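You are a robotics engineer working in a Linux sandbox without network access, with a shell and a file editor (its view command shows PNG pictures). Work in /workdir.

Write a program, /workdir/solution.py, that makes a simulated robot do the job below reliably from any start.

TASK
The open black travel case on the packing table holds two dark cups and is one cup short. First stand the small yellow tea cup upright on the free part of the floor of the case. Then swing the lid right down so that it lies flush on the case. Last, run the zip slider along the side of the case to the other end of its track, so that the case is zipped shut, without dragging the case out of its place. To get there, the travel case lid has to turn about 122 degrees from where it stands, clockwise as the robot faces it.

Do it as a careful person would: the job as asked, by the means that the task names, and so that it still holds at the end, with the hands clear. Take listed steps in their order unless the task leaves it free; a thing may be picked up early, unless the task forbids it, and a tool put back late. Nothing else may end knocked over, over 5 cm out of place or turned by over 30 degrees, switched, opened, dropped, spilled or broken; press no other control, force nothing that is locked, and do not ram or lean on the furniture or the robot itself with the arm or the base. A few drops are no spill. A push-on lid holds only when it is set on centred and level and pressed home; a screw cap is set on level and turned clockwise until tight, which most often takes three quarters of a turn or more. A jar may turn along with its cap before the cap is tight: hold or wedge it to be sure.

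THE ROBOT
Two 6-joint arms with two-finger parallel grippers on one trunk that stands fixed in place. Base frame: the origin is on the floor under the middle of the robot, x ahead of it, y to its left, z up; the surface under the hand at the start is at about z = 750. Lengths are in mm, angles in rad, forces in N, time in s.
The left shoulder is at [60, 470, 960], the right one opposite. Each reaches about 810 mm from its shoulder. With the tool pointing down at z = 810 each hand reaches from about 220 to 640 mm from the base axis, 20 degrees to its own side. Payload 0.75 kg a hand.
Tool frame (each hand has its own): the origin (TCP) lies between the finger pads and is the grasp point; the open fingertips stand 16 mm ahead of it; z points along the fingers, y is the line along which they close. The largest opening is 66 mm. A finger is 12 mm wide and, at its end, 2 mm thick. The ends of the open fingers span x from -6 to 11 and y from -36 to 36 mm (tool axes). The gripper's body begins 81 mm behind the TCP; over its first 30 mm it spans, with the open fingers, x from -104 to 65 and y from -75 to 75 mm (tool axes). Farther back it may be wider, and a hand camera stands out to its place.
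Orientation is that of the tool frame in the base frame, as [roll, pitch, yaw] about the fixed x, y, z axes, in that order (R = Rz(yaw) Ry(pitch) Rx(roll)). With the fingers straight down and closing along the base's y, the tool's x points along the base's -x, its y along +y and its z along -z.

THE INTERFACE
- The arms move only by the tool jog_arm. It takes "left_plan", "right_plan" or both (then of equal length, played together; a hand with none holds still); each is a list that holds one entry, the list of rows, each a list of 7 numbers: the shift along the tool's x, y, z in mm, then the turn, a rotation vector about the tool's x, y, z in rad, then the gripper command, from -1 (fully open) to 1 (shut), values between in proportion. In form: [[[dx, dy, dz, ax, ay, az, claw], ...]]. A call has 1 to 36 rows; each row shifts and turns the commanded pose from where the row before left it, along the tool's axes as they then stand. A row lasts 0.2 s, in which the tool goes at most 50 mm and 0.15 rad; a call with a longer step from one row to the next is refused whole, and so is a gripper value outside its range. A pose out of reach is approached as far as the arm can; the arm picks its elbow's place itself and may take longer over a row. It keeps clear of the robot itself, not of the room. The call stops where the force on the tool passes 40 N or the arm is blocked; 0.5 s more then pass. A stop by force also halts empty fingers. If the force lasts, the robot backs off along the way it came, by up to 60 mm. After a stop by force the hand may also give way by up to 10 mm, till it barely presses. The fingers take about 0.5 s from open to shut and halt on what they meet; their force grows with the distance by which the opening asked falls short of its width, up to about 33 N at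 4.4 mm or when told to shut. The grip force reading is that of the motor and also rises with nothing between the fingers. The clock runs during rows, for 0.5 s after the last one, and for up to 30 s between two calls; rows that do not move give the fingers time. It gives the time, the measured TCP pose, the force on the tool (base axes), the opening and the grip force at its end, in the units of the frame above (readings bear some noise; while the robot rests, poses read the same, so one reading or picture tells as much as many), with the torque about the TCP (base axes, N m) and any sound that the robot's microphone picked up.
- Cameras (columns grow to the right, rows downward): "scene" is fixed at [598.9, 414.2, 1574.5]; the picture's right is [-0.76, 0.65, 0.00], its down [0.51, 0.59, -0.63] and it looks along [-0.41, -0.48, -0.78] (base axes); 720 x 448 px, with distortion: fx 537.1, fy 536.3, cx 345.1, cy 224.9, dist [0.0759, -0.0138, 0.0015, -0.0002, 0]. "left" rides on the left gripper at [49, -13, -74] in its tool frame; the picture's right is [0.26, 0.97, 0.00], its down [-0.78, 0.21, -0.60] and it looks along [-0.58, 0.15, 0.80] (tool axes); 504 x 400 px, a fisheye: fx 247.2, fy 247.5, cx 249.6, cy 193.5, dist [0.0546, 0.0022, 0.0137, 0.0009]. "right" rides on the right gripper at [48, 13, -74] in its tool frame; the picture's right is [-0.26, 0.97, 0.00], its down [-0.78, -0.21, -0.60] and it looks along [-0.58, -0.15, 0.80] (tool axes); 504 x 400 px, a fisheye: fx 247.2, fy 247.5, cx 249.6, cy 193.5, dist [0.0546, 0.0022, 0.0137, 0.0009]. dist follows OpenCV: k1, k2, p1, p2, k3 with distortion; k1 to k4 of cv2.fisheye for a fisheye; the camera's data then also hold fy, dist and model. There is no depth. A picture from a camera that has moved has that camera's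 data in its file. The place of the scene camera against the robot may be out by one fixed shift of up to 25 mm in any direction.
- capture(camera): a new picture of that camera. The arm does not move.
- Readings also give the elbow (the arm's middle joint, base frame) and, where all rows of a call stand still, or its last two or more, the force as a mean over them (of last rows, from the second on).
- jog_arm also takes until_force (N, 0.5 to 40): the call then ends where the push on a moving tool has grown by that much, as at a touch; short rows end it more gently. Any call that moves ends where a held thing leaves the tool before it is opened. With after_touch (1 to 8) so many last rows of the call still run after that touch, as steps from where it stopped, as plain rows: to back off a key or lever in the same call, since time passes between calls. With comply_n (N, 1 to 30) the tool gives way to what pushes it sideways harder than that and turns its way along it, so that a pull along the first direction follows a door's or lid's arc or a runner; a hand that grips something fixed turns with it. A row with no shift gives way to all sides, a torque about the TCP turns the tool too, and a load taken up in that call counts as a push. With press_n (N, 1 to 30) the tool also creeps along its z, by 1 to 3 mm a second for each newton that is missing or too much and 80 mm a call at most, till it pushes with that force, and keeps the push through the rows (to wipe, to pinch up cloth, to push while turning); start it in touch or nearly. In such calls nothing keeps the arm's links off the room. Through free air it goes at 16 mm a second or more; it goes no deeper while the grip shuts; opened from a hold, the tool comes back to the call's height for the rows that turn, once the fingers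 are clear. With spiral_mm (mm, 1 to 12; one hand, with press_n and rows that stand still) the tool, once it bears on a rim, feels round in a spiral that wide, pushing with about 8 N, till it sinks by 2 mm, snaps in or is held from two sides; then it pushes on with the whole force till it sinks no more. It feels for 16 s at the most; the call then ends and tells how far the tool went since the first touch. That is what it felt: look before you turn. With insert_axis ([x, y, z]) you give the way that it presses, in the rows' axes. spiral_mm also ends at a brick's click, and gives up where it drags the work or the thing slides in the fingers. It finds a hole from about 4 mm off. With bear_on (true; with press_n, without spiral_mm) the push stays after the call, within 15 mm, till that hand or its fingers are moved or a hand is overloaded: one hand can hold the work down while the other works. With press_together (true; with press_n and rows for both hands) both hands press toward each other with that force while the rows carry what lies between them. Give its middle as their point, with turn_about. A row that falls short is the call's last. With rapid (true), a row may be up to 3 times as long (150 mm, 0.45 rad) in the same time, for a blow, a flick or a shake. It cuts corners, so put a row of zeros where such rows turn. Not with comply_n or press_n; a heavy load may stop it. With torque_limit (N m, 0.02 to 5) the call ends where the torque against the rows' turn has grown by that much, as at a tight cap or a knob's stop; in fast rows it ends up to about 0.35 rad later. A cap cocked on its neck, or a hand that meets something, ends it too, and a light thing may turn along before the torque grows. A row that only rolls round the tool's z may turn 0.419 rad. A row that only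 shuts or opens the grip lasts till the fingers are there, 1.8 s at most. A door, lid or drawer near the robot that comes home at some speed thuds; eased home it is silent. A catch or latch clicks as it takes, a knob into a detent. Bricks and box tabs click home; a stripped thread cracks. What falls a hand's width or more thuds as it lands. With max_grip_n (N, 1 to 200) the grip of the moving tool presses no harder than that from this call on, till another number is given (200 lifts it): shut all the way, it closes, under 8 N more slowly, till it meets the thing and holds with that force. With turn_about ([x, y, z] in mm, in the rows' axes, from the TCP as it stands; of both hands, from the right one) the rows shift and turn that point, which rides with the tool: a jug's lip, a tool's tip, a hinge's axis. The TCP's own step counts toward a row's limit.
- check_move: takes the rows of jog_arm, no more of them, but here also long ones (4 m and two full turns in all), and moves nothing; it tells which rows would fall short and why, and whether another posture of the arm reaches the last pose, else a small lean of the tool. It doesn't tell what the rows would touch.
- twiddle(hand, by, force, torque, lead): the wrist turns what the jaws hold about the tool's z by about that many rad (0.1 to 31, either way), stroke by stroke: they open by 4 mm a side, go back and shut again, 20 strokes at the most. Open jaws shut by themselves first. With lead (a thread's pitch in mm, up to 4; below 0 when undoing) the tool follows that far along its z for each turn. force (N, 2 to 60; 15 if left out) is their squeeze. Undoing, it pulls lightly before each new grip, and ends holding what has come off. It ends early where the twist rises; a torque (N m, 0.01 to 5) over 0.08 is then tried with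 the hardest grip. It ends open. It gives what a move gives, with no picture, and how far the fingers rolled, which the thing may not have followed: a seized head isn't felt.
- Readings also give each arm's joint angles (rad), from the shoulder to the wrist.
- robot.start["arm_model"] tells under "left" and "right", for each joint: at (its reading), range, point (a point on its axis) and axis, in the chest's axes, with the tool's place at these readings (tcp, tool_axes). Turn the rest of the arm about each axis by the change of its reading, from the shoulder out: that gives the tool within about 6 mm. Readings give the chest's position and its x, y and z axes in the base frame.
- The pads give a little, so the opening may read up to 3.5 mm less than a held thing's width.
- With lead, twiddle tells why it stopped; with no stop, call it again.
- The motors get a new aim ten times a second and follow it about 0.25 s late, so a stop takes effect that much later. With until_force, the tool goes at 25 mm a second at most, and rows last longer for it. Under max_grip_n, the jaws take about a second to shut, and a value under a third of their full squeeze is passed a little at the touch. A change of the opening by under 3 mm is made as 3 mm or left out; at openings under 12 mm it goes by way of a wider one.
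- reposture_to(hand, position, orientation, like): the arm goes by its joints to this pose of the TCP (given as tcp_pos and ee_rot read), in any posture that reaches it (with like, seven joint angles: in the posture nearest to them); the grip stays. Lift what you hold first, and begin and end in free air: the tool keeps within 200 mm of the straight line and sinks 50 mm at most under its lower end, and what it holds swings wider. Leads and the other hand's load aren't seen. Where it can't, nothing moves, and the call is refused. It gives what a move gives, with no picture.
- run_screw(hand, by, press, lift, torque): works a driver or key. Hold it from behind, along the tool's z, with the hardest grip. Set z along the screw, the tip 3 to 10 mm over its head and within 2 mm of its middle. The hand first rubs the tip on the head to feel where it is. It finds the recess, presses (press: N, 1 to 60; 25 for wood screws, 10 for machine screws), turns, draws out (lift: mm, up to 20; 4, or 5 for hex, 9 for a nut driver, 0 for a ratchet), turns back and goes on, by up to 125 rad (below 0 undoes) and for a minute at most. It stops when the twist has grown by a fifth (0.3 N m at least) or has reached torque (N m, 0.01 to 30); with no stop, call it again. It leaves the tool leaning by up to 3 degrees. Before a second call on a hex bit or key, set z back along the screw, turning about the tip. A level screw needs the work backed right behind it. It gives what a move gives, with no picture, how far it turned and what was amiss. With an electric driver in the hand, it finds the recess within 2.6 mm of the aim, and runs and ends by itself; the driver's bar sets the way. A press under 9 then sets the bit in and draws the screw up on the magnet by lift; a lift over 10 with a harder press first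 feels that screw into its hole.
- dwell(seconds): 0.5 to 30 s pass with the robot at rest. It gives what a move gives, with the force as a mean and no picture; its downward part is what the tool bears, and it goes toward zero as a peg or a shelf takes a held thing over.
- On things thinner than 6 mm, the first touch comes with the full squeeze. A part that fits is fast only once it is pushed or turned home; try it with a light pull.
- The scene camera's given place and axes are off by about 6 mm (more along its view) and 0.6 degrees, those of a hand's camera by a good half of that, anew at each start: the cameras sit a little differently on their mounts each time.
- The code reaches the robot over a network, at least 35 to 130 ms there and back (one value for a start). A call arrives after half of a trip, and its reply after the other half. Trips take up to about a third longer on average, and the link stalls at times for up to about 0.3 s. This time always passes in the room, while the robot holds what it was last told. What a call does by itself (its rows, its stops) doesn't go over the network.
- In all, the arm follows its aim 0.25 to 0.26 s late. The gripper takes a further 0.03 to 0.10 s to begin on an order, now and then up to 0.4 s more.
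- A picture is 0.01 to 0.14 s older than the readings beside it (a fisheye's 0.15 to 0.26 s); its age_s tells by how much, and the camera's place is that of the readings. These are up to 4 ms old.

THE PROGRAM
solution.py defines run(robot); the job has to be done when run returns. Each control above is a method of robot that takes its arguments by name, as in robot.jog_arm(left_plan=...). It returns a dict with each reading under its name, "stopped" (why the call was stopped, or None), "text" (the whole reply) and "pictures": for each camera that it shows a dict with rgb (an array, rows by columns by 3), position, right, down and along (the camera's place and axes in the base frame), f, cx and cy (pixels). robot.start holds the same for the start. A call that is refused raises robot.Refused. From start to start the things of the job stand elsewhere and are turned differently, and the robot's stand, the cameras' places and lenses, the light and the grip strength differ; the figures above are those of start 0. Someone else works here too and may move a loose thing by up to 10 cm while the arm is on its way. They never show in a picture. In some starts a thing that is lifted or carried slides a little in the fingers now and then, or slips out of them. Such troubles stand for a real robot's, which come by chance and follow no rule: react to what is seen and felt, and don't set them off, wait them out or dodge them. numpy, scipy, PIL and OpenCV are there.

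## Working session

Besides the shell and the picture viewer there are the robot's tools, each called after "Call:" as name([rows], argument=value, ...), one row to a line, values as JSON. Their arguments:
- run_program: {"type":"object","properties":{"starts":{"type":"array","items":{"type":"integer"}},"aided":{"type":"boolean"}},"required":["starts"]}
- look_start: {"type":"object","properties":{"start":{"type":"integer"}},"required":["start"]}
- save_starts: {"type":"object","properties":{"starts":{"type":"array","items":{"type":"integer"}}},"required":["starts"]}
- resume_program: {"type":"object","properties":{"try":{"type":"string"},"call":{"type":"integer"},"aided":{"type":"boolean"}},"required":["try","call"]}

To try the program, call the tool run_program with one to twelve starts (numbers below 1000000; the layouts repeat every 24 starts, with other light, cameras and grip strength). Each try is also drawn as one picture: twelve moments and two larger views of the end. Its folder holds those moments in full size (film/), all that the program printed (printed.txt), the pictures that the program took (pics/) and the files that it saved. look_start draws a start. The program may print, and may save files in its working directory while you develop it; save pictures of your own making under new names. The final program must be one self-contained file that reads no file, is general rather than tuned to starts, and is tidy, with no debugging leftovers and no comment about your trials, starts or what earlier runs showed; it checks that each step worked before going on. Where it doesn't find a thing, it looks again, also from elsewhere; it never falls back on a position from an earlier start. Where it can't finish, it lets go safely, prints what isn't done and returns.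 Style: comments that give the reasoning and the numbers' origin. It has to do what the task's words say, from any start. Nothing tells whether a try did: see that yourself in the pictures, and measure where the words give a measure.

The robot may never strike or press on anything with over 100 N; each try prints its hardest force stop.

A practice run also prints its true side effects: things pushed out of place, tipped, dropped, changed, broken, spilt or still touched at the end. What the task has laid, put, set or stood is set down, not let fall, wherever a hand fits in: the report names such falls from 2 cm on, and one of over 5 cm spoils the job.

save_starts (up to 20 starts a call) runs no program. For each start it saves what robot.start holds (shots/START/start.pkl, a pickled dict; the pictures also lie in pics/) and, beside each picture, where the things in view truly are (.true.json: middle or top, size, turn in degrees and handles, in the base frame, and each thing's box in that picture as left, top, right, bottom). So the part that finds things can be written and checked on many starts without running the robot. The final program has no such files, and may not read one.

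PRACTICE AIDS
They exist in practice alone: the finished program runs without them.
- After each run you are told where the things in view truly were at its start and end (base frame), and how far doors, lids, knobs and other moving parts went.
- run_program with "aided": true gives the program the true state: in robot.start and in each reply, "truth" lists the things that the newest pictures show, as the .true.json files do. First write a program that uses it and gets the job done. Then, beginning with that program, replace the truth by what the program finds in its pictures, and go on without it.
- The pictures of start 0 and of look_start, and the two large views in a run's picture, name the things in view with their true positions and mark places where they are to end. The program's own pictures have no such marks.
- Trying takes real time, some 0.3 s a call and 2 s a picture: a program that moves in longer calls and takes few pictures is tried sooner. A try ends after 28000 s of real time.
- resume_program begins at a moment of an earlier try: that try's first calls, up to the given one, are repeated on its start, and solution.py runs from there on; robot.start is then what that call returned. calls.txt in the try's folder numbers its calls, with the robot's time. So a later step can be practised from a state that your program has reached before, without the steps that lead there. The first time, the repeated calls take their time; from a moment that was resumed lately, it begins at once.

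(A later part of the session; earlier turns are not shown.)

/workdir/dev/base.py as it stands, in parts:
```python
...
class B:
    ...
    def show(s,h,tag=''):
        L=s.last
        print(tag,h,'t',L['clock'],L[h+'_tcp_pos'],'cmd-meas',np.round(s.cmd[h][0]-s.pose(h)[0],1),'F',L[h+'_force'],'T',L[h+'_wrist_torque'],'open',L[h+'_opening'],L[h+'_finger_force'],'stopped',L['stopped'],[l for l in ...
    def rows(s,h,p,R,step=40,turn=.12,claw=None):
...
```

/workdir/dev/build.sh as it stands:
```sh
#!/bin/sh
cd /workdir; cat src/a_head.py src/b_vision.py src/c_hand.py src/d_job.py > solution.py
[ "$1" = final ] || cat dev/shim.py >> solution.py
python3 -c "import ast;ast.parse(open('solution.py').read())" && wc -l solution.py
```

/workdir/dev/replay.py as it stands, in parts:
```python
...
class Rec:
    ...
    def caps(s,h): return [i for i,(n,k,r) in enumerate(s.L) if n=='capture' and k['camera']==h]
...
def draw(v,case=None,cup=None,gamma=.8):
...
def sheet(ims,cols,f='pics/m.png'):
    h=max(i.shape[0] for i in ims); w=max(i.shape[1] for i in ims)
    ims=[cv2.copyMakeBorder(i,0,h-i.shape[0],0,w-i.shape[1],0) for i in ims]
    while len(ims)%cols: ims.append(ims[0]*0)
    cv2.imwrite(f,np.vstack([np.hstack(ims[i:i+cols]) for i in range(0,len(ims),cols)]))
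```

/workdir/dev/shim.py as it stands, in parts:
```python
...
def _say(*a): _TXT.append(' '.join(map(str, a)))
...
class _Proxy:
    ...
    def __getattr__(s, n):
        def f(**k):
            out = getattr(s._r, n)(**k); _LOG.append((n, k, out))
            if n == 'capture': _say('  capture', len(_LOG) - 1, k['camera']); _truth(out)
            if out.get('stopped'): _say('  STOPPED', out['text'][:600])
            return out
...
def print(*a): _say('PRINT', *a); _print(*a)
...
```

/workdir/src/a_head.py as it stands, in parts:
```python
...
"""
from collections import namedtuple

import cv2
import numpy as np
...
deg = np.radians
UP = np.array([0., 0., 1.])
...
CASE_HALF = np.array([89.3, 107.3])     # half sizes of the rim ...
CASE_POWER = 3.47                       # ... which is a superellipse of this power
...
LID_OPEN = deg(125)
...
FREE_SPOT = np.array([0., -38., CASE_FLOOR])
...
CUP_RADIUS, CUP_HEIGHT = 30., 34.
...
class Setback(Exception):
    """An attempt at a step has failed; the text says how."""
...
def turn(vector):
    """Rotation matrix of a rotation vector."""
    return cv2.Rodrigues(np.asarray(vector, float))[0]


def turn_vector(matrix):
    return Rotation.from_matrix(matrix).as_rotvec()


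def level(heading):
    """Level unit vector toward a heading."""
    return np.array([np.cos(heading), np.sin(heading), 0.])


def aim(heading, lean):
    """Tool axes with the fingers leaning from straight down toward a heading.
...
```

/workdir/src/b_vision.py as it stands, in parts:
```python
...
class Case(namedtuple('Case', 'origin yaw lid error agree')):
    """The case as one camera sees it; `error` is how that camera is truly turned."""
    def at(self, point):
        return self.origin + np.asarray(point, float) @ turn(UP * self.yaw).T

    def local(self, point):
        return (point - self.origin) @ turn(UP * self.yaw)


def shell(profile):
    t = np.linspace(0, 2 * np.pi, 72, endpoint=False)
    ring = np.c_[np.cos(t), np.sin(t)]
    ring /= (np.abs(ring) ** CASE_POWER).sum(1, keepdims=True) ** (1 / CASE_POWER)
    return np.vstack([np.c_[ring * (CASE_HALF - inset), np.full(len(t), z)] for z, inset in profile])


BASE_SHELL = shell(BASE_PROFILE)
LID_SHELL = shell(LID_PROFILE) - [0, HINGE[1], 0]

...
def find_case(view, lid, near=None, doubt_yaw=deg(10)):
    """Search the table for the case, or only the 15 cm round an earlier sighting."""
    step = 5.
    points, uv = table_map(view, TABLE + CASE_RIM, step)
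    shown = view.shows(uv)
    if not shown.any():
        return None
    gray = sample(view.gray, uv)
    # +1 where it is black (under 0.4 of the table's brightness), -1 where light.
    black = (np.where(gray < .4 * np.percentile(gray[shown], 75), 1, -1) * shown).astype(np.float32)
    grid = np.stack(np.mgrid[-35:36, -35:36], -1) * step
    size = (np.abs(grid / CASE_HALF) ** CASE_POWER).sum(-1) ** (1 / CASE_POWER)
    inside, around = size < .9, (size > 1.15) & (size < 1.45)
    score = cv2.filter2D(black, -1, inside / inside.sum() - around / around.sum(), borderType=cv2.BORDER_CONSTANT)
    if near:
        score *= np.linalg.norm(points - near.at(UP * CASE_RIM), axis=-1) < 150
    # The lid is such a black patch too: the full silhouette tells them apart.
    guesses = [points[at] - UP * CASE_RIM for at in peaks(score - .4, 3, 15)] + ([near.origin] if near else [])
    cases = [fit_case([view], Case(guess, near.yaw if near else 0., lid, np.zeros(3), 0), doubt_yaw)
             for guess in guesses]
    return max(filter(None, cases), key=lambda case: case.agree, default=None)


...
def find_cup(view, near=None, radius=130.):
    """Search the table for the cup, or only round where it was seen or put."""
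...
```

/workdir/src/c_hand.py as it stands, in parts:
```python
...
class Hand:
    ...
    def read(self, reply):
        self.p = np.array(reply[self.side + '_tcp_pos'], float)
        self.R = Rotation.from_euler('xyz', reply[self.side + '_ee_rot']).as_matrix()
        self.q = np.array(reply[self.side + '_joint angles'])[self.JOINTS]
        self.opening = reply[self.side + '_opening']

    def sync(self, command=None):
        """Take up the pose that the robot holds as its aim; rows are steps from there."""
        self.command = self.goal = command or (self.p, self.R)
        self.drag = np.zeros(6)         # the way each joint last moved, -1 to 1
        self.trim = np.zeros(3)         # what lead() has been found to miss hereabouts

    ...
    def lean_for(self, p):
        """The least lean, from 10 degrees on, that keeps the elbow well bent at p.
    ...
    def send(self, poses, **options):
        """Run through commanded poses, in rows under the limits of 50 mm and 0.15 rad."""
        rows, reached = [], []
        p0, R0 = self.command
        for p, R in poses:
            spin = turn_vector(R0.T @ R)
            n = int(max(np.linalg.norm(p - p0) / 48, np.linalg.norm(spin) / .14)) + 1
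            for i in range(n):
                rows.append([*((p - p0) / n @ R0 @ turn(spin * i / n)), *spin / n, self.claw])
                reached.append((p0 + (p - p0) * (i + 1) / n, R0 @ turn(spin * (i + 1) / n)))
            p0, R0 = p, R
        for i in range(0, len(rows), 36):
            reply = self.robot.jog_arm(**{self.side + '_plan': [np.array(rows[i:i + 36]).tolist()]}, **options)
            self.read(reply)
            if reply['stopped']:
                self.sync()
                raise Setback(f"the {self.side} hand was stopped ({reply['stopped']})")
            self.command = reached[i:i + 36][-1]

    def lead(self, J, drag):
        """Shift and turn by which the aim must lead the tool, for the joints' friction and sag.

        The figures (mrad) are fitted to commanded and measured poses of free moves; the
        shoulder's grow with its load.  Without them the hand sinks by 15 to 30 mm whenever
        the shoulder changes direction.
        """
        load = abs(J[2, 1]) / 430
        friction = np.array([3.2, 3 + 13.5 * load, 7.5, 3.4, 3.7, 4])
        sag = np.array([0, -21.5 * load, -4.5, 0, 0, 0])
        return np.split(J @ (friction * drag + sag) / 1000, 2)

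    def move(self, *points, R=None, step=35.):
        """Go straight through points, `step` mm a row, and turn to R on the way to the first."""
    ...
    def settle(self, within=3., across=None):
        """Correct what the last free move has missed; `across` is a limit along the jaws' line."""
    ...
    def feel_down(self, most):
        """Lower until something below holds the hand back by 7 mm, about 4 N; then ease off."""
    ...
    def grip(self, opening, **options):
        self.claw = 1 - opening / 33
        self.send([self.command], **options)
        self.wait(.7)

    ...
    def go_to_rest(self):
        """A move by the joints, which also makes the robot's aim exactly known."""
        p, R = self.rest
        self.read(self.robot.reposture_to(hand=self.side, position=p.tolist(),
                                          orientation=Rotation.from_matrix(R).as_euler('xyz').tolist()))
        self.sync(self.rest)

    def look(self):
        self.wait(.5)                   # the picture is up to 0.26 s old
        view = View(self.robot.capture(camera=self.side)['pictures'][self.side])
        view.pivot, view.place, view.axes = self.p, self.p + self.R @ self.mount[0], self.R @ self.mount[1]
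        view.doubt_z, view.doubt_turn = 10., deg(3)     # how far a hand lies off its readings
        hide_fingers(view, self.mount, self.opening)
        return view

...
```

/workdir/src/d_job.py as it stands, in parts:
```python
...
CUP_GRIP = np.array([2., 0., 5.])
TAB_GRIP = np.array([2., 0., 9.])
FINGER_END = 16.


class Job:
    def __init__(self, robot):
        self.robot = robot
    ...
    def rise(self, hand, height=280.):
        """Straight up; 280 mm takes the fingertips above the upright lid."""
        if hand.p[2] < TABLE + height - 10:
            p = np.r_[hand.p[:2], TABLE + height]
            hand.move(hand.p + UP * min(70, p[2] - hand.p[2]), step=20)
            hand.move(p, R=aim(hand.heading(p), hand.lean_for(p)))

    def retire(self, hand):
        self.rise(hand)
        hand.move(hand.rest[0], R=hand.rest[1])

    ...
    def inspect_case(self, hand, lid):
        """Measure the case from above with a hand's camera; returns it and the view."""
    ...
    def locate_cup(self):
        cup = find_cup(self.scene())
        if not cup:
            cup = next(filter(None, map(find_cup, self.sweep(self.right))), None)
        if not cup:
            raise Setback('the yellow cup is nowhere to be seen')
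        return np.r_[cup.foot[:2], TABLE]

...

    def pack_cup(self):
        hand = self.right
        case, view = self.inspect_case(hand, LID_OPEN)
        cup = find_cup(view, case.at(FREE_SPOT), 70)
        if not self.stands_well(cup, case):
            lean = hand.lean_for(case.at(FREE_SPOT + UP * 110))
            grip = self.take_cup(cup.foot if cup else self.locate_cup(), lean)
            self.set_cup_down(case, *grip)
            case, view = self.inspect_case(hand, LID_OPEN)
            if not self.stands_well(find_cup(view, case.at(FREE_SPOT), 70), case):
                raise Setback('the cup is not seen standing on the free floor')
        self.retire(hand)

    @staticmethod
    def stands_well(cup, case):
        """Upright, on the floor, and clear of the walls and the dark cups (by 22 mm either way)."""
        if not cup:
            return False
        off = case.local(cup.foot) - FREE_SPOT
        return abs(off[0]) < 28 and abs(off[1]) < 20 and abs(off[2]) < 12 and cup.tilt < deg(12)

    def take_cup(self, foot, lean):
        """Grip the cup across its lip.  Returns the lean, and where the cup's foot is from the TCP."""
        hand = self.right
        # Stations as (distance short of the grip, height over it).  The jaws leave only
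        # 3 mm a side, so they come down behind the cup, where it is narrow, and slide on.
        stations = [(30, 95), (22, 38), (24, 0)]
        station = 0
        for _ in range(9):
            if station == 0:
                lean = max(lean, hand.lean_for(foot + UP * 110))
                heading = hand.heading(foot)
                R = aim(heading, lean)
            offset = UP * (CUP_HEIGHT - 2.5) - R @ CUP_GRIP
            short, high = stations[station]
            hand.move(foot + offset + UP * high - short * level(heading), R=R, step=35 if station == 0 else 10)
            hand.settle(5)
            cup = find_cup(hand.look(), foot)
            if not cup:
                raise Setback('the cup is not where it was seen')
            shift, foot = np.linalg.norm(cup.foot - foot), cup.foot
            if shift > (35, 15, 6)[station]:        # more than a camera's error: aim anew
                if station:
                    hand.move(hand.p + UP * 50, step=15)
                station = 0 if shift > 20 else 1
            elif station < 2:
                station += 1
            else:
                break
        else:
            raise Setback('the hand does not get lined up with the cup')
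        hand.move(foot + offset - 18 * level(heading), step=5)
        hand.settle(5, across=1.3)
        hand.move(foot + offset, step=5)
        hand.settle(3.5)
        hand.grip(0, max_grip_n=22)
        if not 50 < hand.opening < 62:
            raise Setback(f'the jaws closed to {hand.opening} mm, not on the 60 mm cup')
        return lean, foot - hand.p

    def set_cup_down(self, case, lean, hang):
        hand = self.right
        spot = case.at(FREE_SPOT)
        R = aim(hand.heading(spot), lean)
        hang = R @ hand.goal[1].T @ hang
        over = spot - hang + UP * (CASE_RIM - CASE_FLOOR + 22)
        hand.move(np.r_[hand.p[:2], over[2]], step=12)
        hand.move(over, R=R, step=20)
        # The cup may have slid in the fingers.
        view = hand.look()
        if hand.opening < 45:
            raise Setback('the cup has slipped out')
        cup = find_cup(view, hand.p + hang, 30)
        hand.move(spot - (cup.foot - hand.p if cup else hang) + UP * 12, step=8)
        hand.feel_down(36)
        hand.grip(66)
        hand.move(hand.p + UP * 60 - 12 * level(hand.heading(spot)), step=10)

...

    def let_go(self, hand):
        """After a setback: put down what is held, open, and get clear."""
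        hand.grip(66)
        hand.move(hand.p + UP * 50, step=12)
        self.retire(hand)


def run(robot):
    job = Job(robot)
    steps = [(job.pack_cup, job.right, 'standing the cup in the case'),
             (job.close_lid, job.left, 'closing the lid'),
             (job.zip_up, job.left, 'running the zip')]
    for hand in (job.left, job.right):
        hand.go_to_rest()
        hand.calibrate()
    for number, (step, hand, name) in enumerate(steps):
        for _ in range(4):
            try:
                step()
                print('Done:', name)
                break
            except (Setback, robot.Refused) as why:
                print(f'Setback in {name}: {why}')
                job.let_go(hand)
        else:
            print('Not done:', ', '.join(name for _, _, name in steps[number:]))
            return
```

```bash
cd /workdir && head -2 runs/018_start1/printed.txt | sed "s/'truth'.*//" | cut -c1-900; python3 - <<'EOF'
import pickle
L=pickle.load(open('/workdir/runs/017_start1/calls.pkl','rb'))
print([k for k in L[32][2].keys() if not k.startswith('left')])
EOF
```

```text
{'stopped': None, 'text': 'every row is in reach', 'every row is in reach': '', 
{'stopped': None, 'text': "right hand would fall short: row 2 (row 2: the arm would meet the robot's body; short by 73.0 mm and 0.0 rad; no clear posture reaches the last pose from here)", 'right hand would fall short': "row 2 (row 2: the arm would meet the robot's body; short by 73.0 mm and 0.0 rad; no clear posture reaches the last pose from here)", 
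['stopped', 'text', 'clock', 'right_tcp_pos', 'right_ee_rot', 'right_force', 'right_wrist_torque', 'right_opening', 'right_finger_force', 'right_joint angles', 'right_elbow', 'right hand out of reach, approached as far as the arm can', "right joints allow a turn about the tool's z of", 'chest position', 'chest axes', 'truth', 'pictures']
```

```bash
cd /workdir && python3 - <<'EOF'
s=open('src/c_hand.py').read()
s=s.replace('''            if reply['stopped']:
                self.sync()
                raise Setback(f"the {self.side} hand was stopped ({reply['stopped']})")
''','''            if reply['stopped'] or 'out of reach' in reply['text']:
                self.sync()
                raise Setback(f"the {self.side} hand was stopped: {reply['stopped'] or 'out of reach'}")
''')
s=s.replace('''    def lead(self''','''    def reaches(self, R, *points):
        """Whether the robot would follow this path; it won't come near its own stand."""
        rows, (p0, R0) = [], self.command
        for p in points:
            rows.append([*((p - p0) @ R0), *turn_vector(R0.T @ R), self.claw])
            p0, R0 = p, R
        return 'fall short' not in self.robot.check_move(**{self.side + '_plan': [np.array(rows).tolist()]})['text']

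    def lead(self''')
open('src/c_hand.py','w').write(s)

s=open('src/b_vision.py').read()
s=s.replace('''        return (point - self.origin) @ turn(UP * self.yaw)

''','''        return (point - self.origin) @ turn(UP * self.yaw)

    def gap(self, points):
        """About how far points are outside the rim, seen from above; below zero inside."""
        return (rim_share(self.local(points)[..., :2]) - 1) * CASE_HALF[0]


def rim_share(xy):
    """1 on the rim, 0 in the middle of the case."""
    return (np.abs(xy / CASE_HALF) ** CASE_POWER).sum(-1) ** (1 / CASE_POWER)

''')
s=s.replace('''    ring = np.c_[np.cos(t), np.sin(t)]
    ring /= (np.abs(ring) ** CASE_POWER).sum(1, keepdims=True) ** (1 / CASE_POWER)
''','''    ring = np.c_[np.cos(t), np.sin(t)]
    ring /= rim_share(ring * CASE_HALF)[:, None]
''')
s=s.replace('''    grid = np.stack(np.mgrid[-35:36, -35:36], -1) * step
    size = (np.abs(grid / CASE_HALF) ** CASE_POWER).sum(-1) ** (1 / CASE_POWER)
''','''    size = rim_share(np.stack(np.mgrid[-35:36, -35:36], -1) * step)
''')
open('src/b_vision.py','w').write(s)

s=open('src/d_job.py').read()
a=s.index("    def pack_cup"); b=s.index("    @staticmethod")
s=s[:a]+'''    def pack_cup(self):
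        hand = self.right
        foot = self.locate_cup()
        case, view = self.inspect_case(hand, LID_OPEN)
        cup = find_cup(view, case.at(FREE_SPOT), 90)
        if not self.stands_well(cup, case):
            # The cup is taken with the lean that the arm needs at the case, to stay upright.
            lean = hand.lean_for(case.at(FREE_SPOT + UP * 110))
            hang = self.take_cup(cup.foot if cup else foot, lean, case)
            self.set_cup_down(case, lean, hang)
            case, view = self.inspect_case(hand, LID_OPEN)
            if not self.stands_well(find_cup(view, case.at(FREE_SPOT), 90), case):
                raise Setback('the cup is not seen standing on the free floor')
        self.retire(hand)

'''+s[b:]
a=s.index("    def take_cup"); b=s.index("        hand.grip(0, max_grip_n=22)")
s=s[:a]+'''    @staticmethod
    def grip_point(foot, R, short=0., high=0.):
        """The TCP for a grip on the cup's lip, or that far short of it and over it."""
        ahead = np.cross(R[:, 1], UP)
        return foot + UP * (CUP_HEIGHT - 2.5 + high) - R @ CUP_GRIP - short * ahead

    def plan_grip(self, foot, lean, case):
        """Tool axes for the grip: as near as can be to straight on from the shoulder, with the
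        fingers clear of the case's wall and the hand clear of the robot's own stand."""
        hand, options = self.right, []
        side = np.sign(case.gap(foot))
        for swing in (0, 20, -20, 40, -40, 60, -60, 80, 100, 120):
            heading = hand.heading(foot) + deg(swing)
            # Corners of the strip that the open fingers sweep at the height of the rim.
            swept = [foot + a * level(heading) + b * level(heading + np.pi / 2)
                     for a in (-40, -15, 10) for b in (-46, 46)]
            room = min(6, (side * case.gap(np.array(swept))).min())
            # With the fingers upright the cup is set down tilted, so that comes last.
            options += [(abs(swing) - 20 * room, aim(heading, max(lean, hand.lean_for(foot + UP * 130)))),
                        (abs(swing) - 20 * room + 150, aim(heading, 0))]
        margin = np.array([-6., 0., -4.])       # for what the nearer looks will change
        for _, R in sorted(options, key=lambda option: option[0]):
            if hand.reaches(R, *(self.grip_point(foot + margin, R, *station) for station in STATIONS + [(0, 0)])):
                return R
        return None

    def take_cup(self, foot, lean, case):
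        """Grip the cup across its lip.  Returns where its foot then is, in the tool's axes."""
        hand = self.right
        R = aim(hand.heading(foot), max(lean, hand.lean_for(foot + UP * 130)))
        station = 0
        for _ in range(12):
            hand.move(self.grip_point(foot, R, *STATIONS[station]), R=R, step=10 if station else 35)
            hand.settle(5 if station else 10)
            cup = find_cup(hand.look(), foot)
            if not cup:
                raise Setback('the cup is not where it was seen')
            shift, foot = np.linalg.norm(cup.foot - foot), cup.foot
            if station == 0:
                before, R = R, self.plan_grip(foot, lean, case)
                if R is None:
                    raise Setback('the right hand finds no way to grip the cup')
                station += shift < 35 and np.linalg.norm(turn_vector(R @ before.T)) < deg(25)
            elif shift > (15, 6)[station - 1]:      # more than a camera's error: it was moved
                hand.move(np.r_[hand.p[:2], foot[2] + CUP_HEIGHT + 70], step=15)
                station = 0
            elif station == 1:
                station = 2
            else:
                break
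        else:
            raise Setback('the hand does not get lined up with the cup')
        hand.move(self.grip_point(foot, R, 18), step=5)
        hand.settle(5, across=1.3)
        hand.move(self.grip_point(foot, R), step=5)
        hand.settle(3.5)
'''+s[b:]
s=s.replace("        return lean, foot - hand.p\n","        return (foot - hand.p) @ R\n").replace("hang = R @ hand.goal[1].T @ hang","hang = R @ hang")
s=s.replace('''FINGER_END = 16.
''','''FINGER_END = 16.
# Where the hand stops and looks on its way to the cup: (short of the grip, over it).  The jaws
# leave only 3 mm a side, so they come down behind the cup, where it is narrow, and slide on.
STATIONS = [(30, 100), (22, 38), (24, 0)]
''')
a=s.index("    def let_go"); b=s.index("def run(robot)")
s=s[:a]+'''    def let_go(self, hand):
        """After a setback: put down what is held, open, and get clear, as far as each goes."""
        with suppress(Setback, self.robot.Refused):
            if hand.claw > 0 and hand.opening > 45:
                hand.feel_down(120)
        with suppress(Setback, self.robot.Refused):
            if hand.opening > 3:        # shut, empty fingers could shove things by opening
                hand.grip(66 if hand.opening > 40 else 36)
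        with suppress(Setback, self.robot.Refused):
            self.rise(hand)
        with suppress(Setback, self.robot.Refused):
            hand.go_to_rest()
            hand.grip(66)


'''+s[b:]
s=s.replace("for _ in range(4):\n            try:","for _ in range(6):\n            try:")
open('src/d_job.py','w').write(s)
s=open('src/a_head.py').read()
s=s.replace("from collections import namedtuple\n","from collections import namedtuple\nfrom contextlib import suppress\n")
open('src/a_head.py','w').write(s)
s=open('dev/shim.py').read()
s=s.replace("if out.get('stopped'):","if n == 'check_move': _say('  check', out['text'][:110])\n            if out.get('stopped'):")
open('dev/shim.py','w').write(s)
EOF
dev/build.sh
cat > dev/show.sh <<'EOF'
#!/bin/sh
# show.sh run from to
sed 's/ F \[.*op/ op/; s/  */ /g' /workdir/runs/$1/log.txt | grep -v -e calibrate -e capture | sed -n "$2,$3p" | cut -c1-${4:-140}
EOF
chmod +x dev/show.sh
```

```text
990 solution.py
```

Call:
run_program(starts=[1], aided=true)

```text
start 1: the program ran to its end; ended at 172 s after 135 calls; force stops 0; side effects: none; picture: runs/019_start1/film.png
truly, at the start (base frame, mm): tea cup middle [292.0, -127.0, 767.0], turned -29.0 degrees; travel case top [400.0, 100.0, 755.0], turned 1.0 degrees; travel case lid middle [399.0, 295.0, 868.0], turned to 125.0 degrees (shut 0.0, open 125.0); zip slider middle [301.0, 55.0, 798.0], slid to 95.0 (shut 0.0, open 95.0); travel case middle [400.0, 100.0, 773.0], turned 0.0 degrees; tea cup middle [368.0, 140.0, 771.0], turned 1.0 degrees; tea cup middle [432.0, 135.0, 771.0], turned 1.0 degrees; pressed tea button middle [530.0, -125.0, 761.0], turned -90.0 degrees; tea dish middle [530.0, -140.0, 759.0], turned -90.0 degrees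; pressed tea button middle [530.0, -155.0, 761.0], turned -90.0 degrees; dial middle [530.0, 350.0, 798.0], turned to 0.0 degrees (shut 0.0, open 355.0)
truly, at the end (base frame, mm): travel case lid middle [402.0, 98.0, 835.0], turned to 3.8 degrees (shut 0.0, open 125.0); zip slider middle [304.0, 52.0, 798.0], slid to 95.0 (shut 0.0, open 95.0); small gift box lid middle [560.0, -470.0, 837.0], turned -88.0 degrees; tasting bowl middle [540.0, -290.0, 773.0], turned -90.0 degrees; dial middle [530.0, 350.0, 798.0], turned to 0.0 degrees (shut 0.0, open 355.0); tea scale tare button middle [514.0, 465.0, 769.0], slid to -0.0 (shut 0.0, open 2.0); tea timer middle [530.0, 350.0, 767.0], turned -90.0 degrees; small gift box middle [560.0, -470.0, 798.0], turned -88.0 degrees; pressed tea button middle [530.0, -155.0, 761.0], turned -90.0 degrees; tea dish middle [530.0, -140.0, 759.0], turned -90.0 degrees; pressed tea button middle [530.0, -125.0, 761.0], turned -90.0 degrees
truly, parts that move: travel case lid turns from 0 (shut) to 125 (open) degrees: 125 at the start, 2.6 to 125 on the way, 3.8 at the end; zip slider slides from 0 (shut) to 95 (open) mm: 95 at the start, 95 to 95 on the way, 95 at the end; dial turns from 0 (shut) to 355 (open) degrees: 0 at the start, 0 to 0 on the way, 0 at the end; tea scale tare button slides from 0 (shut) to 2 (open) mm: -0 at the start, -0 to -0 on the way, -0 at the end
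Done: standing the cup in the case
Done: closing the lid
Setback in running the zip: the zip slider does not show
Setback in running the zip: the zip slider does not show
Setback in running the zip: the zip slider does not show
Setback in running the zip: the zip slider does not show
Setback in running the zip: the zip slider does not show
Setback in running the zip: the zip slider does not show
Not done: running the zip
```

```bash
cd /workdir && dev/show.sh 019_start1 14 84 120; cat > /tmp/a.py <<'EOF'
exec(open('dev/replay.py').read())
r=Rec('019_start1'); ims=[]
for i in r.caps('left')[3:6]:
    v=r.view(i); near=Case(np.r_[400,100,750.],0.01,deg(3.7),None,0); c=find_case(v,deg(3.7),near,deg(1.5)); print(i,c and (c.origin,np.degrees(c.error))); ims.append(cv2.resize(draw(v,c)[:200,60:340],None,fx=2,fy=2))
sheet(ims,3)
EOF
python3 /tmp/a.py
```

```text
26 move<take_cup r t 24.6 [ 280.3 -155.2 823.7] miss [ 1.2 0.1 -1.8] lead [ 0.2 0.8 -0.7] op 66.0 0.1 
 find_cup [ 295.1 -134.3 745.5] tilt 2.1
29 move<take_cup r t 27.3 [ 280.4 -154.5 783. ] miss [ 1. 0.7 -0.7] lead [0.5 1.6 0.7] op 66.0 0.0 
 find_cup [ 296.3 -132.1 745.3] tilt 1.4
32 move<take_cup r t 29.4 [ 285.7 -145.8 782.4] miss [ 0.4 -0.8 -0.2] lead [2.7 4.1 4.1] op 66.0 0.0 
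33 move<take_cup r t 30.8 [ 295.7 -131.5 782.9] miss [ 0.7 -0.3 -0.7] lead [3.7 4. 3.9] op 66.0 0.2 
34 grip<take_cup r t 31.9 [ 296.5 -131. 782.6] miss lead [2.9 3.5 4.2] op 56.0 19.2 
36 move<set_cup_down r t 34.9 [ 295.8 -130.4 854.1] miss [ 0.8 -0.5 -0.7] lead [ 5.2 6. 17.7] op 56.0 18.7 
37 move<set_cup_down r t 37.8 [400. 53.9 852.4] miss [1.3 1.3 1. ] lead [ 0.9 5.5 10.5] op 56.0 19.1 
 TRUTH ('cup', [396.0, 59.0, 838.0], 0) ('lid', 125.0) ('der', 95.0) ('case', [400.0, 100.0, 773.0], 0.0, 0)
 find_cup [397.6 51.4 819.2] tilt 3.6
40 move<set_cup_down r t 41.2 [401.2 56.9 795.7] miss [2.7 0.6 2.6] lead [3.3 3.3 8.9] op 56.0 19.4 
41 nudge<feel_down r t 41.9 [402. 57.9 795.8] miss lead [2.5 2.3 5.8] op 56.0 19.4 
42 nudge<feel_down r t 42.7 [402.1 57.8 794.1] miss lead [2.4 2.4 4.5] op 56.0 19.5 
43 nudge<feel_down r t 43.4 [401.8 56.9 788.5] miss lead [2.7 3.3 7.1] op 56.0 19.0 
44 nudge<feel_down r t 44.2 [402. 57.1 787.3] miss lead [2.5 3.1 5.3] op 56.0 19.7 
45 nudge<feel_down r t 45.0 [402.5 57.9 787.2] miss lead [2. 2.3 2.4] op 56.0 19.9 
46 nudge<feel_down r t 45.7 [403.1 58.6 786.9] miss lead [ 1.4 1.6 -0.3] op 56.0 19.2 
47 nudge<feel_down r t 46.5 [403.8 59.9 786.7] miss lead [ 0.7 0.3 -3.1] op 56.0 19.2 
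48 nudge<feel_down r t 47.2 [404.4 60.7 786.6] miss lead [ 0.1 -0.5 -6. ] op 56.0 19.3 
49 nudge<feel_down r t 48.0 [404.4 60.8 786.6] miss lead [ 0.1 -0.6 -1. ] op 56.0 19.4 
50 grip<set_cup_down r t 48.9 [402. 57.5 778.4] miss lead [2.5 2.7 7.2] op 66.0 0.0 
52 move<set_cup_down r t 52.1 [395.8 48.6 839.5] miss [-0.4 -1.3 -2.1] lead [ 1.5 3.4 29.4] op 66.0 0.1 
53 move<inspect_case r t 53.5 [364.8 1.2 937.2] miss [ 0.3 -1.7 1. ] lead [ 2.1 0.8 32. ] op 66.0 0.0 
 TRUTH ('cup', [399.0, 65.0, 772.0], 0) ('lid', 125.0) ('der', 95.0) ('case', [400.0, 100.0, 773.0], 0.0, 0)
 find_case [396.3 93.3 747. ] yaw,lid [ 1.3 124.8] err [ 1.9 0.6 -2.7] n 121
 find_cup [394.9 55.1 753.4] tilt 2.3
56 move<rise r t 56.1 [ 363.8 -0.2 1007.5] miss [0.7 0.8 0.5] lead [1.2 1.4 8.5] op 66.0 0.0 
57 move<rise r t 57.1 [ 364. 0.3 1032.7] miss [ 0.5 0.3 -2.7] lead [-0.9 -2.6 23.7] op 66.0 0.1 
58 move<retire r t 59.7 [ 290.7 -330.2 1031.6] miss [-0.7 0.2 -1.6] lead [-3.3 -1.7 4.1] op 66.0 0.0 
PRINT Done: standing the cup in the case
59 move<inspect_case l t 62.2 [273.4 97.9 981.5] miss [ 1.9 -6. 0.5] lead [ 2.5 -8.7 6.4] op 66.0 0.1 
 find_case [399.6 105.5 751.8] yaw,lid [ 0.2 125.2] err [-0.7 -1.1 1.8] n 124
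62 move<rise l t 64.8 [ 273.4 96.3 1048.2] miss [0.4 0.6 1.8] lead [-2.2 1.3 21.6] op 66.0 0.0 
63 move<rise l t 67.5 [ 272.9 96.7 1048.2] miss [0.9 0.2 1.8] lead [-0.1 3.4 17.3] op 66.0 0.0 
64 move<close_lid l t 70.1 [ 397.4 392. 1052. ] miss [ 1.1 1.2 -2. ] lead [3. 2.6 2.8] op 0.0 23.2 
65 move<close_lid l t 71.8 [397.9 393.7 920.6] miss [ 0.6 -0.5 -2.8] lead [ 0.9 1.2 -2.4] op 0.0 23.2 
66 move<close_lid l t 77.0 [ 398.3 157.2 1001.9] miss [ 1.1 0.8 -1.7] lead [ 1.8 -1. 4.4] op 0.0 22.2 
68 move<close_lid l t 80.5 [ 397.7 157.5 1038.5] miss [ 0.8 -0.9 3. ] lead [ 0.9 -2.2 9.2] op 65.8 0.0 
69 move<inspect_case l t 84.3 [277.1 104.9 986.6] miss [ 1.5 -0.8 0.2] lead [ 0.7 -0.8 6.1] op 65.8 0.1 
 TRUTH ('cup', [399.0, 65.0, 772.0], 0) ('lid', 3.5) ('der', 95.0) ('case', [400.0, 100.0, 773.0], 0.0, 0)
 find_case [388.7 118.5 750.3] yaw,lid [0. 1.3] err [2.9 1.8 2.4] n 111
72 move<close_lid l t 87.8 [387.4 94.6 899.2] miss [ 1.3 -2.3 -0.2] lead [ 5.2 -5.2 6.9] op 0.0 22.3 
73 move<close_lid l t 90.0 [390.7 90.8 868.2] miss [ -2. 1.5 -14.2] lead [ -1.4 1.5 -11.8] op 0.0 22.9 
75 move<close_lid l t 93.3 [390.6 92.2 936.2] miss [ 0.2 -1.5 1.9] lead [ 2.8 -3.8 27.8] op 0.0 22.3 
PRINT Done: closing the lid
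76 move<inspect_case l t 95.7 [268.9 117.4 983.6] miss [-1.2 -0.3 1.7] lead [-2.8 1.5 15.6] op 66.0 0.0 
 TRUTH ('cup', [401.0, 62.0, 772.0], 0) ('lid', 3.8) ('der', 95.0) ('case', [403.0, 97.0, 773.0], 0.0, 0)
 find_case [391.3 110.8 744.9] yaw,lid [0.1 2.8] err [1.5 2.2 2.1] n 106
 find_tab None
PRINT Setback in running the zip: the zip slider does not show
79 grip<let_go l t 97.6 [268. 117.5 984. ] miss lead [-1.9 1.4 15.2] op 66.0 0.0 
81 move<rise l t 100.0 [ 266.6 117.7 1028.5] miss [1.2 0. 1.5] lead [-0.7 -0.3 19.9] op 66.0 0.0 
82 move<rise l t 102.8 [ 267.2 119.1 1028.2] miss [ 0.6 -1.4 1.8] lead [-0.1 1.1 15.8] op 66.0 0.0 
84 grip<let_go l t 105.1 [ 303.3 398.8 1084.3] miss lead [-3.3 1.2 5.7] op 66.0 0.1 
86 move<inspect_case l t 108.7 [269.8 112.1 980.8] miss [ 0.5 -2.7 -0.9] lead [ 1.6 -6.6 4.9] op 66.0 0.1 
 find_case [391.5 110.3 745.3] yaw,lid [0.1 2.9] err [1.4 2.2 2.2] n 110
 find_tab None
PRINT Setback in running the zip: the zip slider does not show
89 grip<let_go l t 110.7 [270.2 110.3 980.6] miss lead [ 1.2 -4.8 5.1] op 66.0 0.1 
91 move<rise l t 113.1 [ 269.8 109.6 1029.3] miss [0.2 0.5 0.7] lead [-1.8 0.2 19.6] op 66.0 0.1 
92 move<rise l t 115.9 [ 269.7 110.1 1029.4] miss [0.3 0. 0.6] lead [-0.4 2.5 15.1] op 66.0 0.0 
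94 grip<let_go l t 118.3 [ 303.7 398.4 1084.1] miss lead [-3.7 1.6 5.9] op 66.0 0.0 
96 move<inspect_case l t 121.9 [271.6 110.5 980.9] miss [-1.1 -1.5 -0.6] lead [ 0. -5.4 5.2] op 66.0 0.2 
 find_case [391.8 110.9 746.1] yaw,lid [0.1 2.9] err [1.5 2. 2.3] n 107
 find_tab None
PRINT Setback in running the zip: the zip slider does not show
99 grip<let_go l t 123.8 [272. 108.8 980.9] miss lead [-0.4 -3.7 5.2] op 66.0 0.1 
101 move<rise l t 126.2 [ 271.4 107.6 1028.3] miss [0.7 0.9 1.7] lead [-1.3 0.6 20.8] op 66.0 0.0 
102 move<rise l t 129.0 [ 272. 109. 1029.3] miss [ 0.1 -0.5 0.7] lead [-0.6 2. 15.4] op 66.0 0.1 
104 grip<let_go l t 131.4 [ 303.1 398.2 1084. ] miss lead [-3.1 1.8 6. ] op 66.0 0.0 
71 (array([388.7, 118.4, 750.3]), array([2.9, 1.8, 2.3]))
78 (array([391.1, 110.8, 744.7]), array([1.5, 2.2, 2.1]))
88 (array([393.8, 108.2, 746.1]), array([0.9, 1.5, 2.1]))
```

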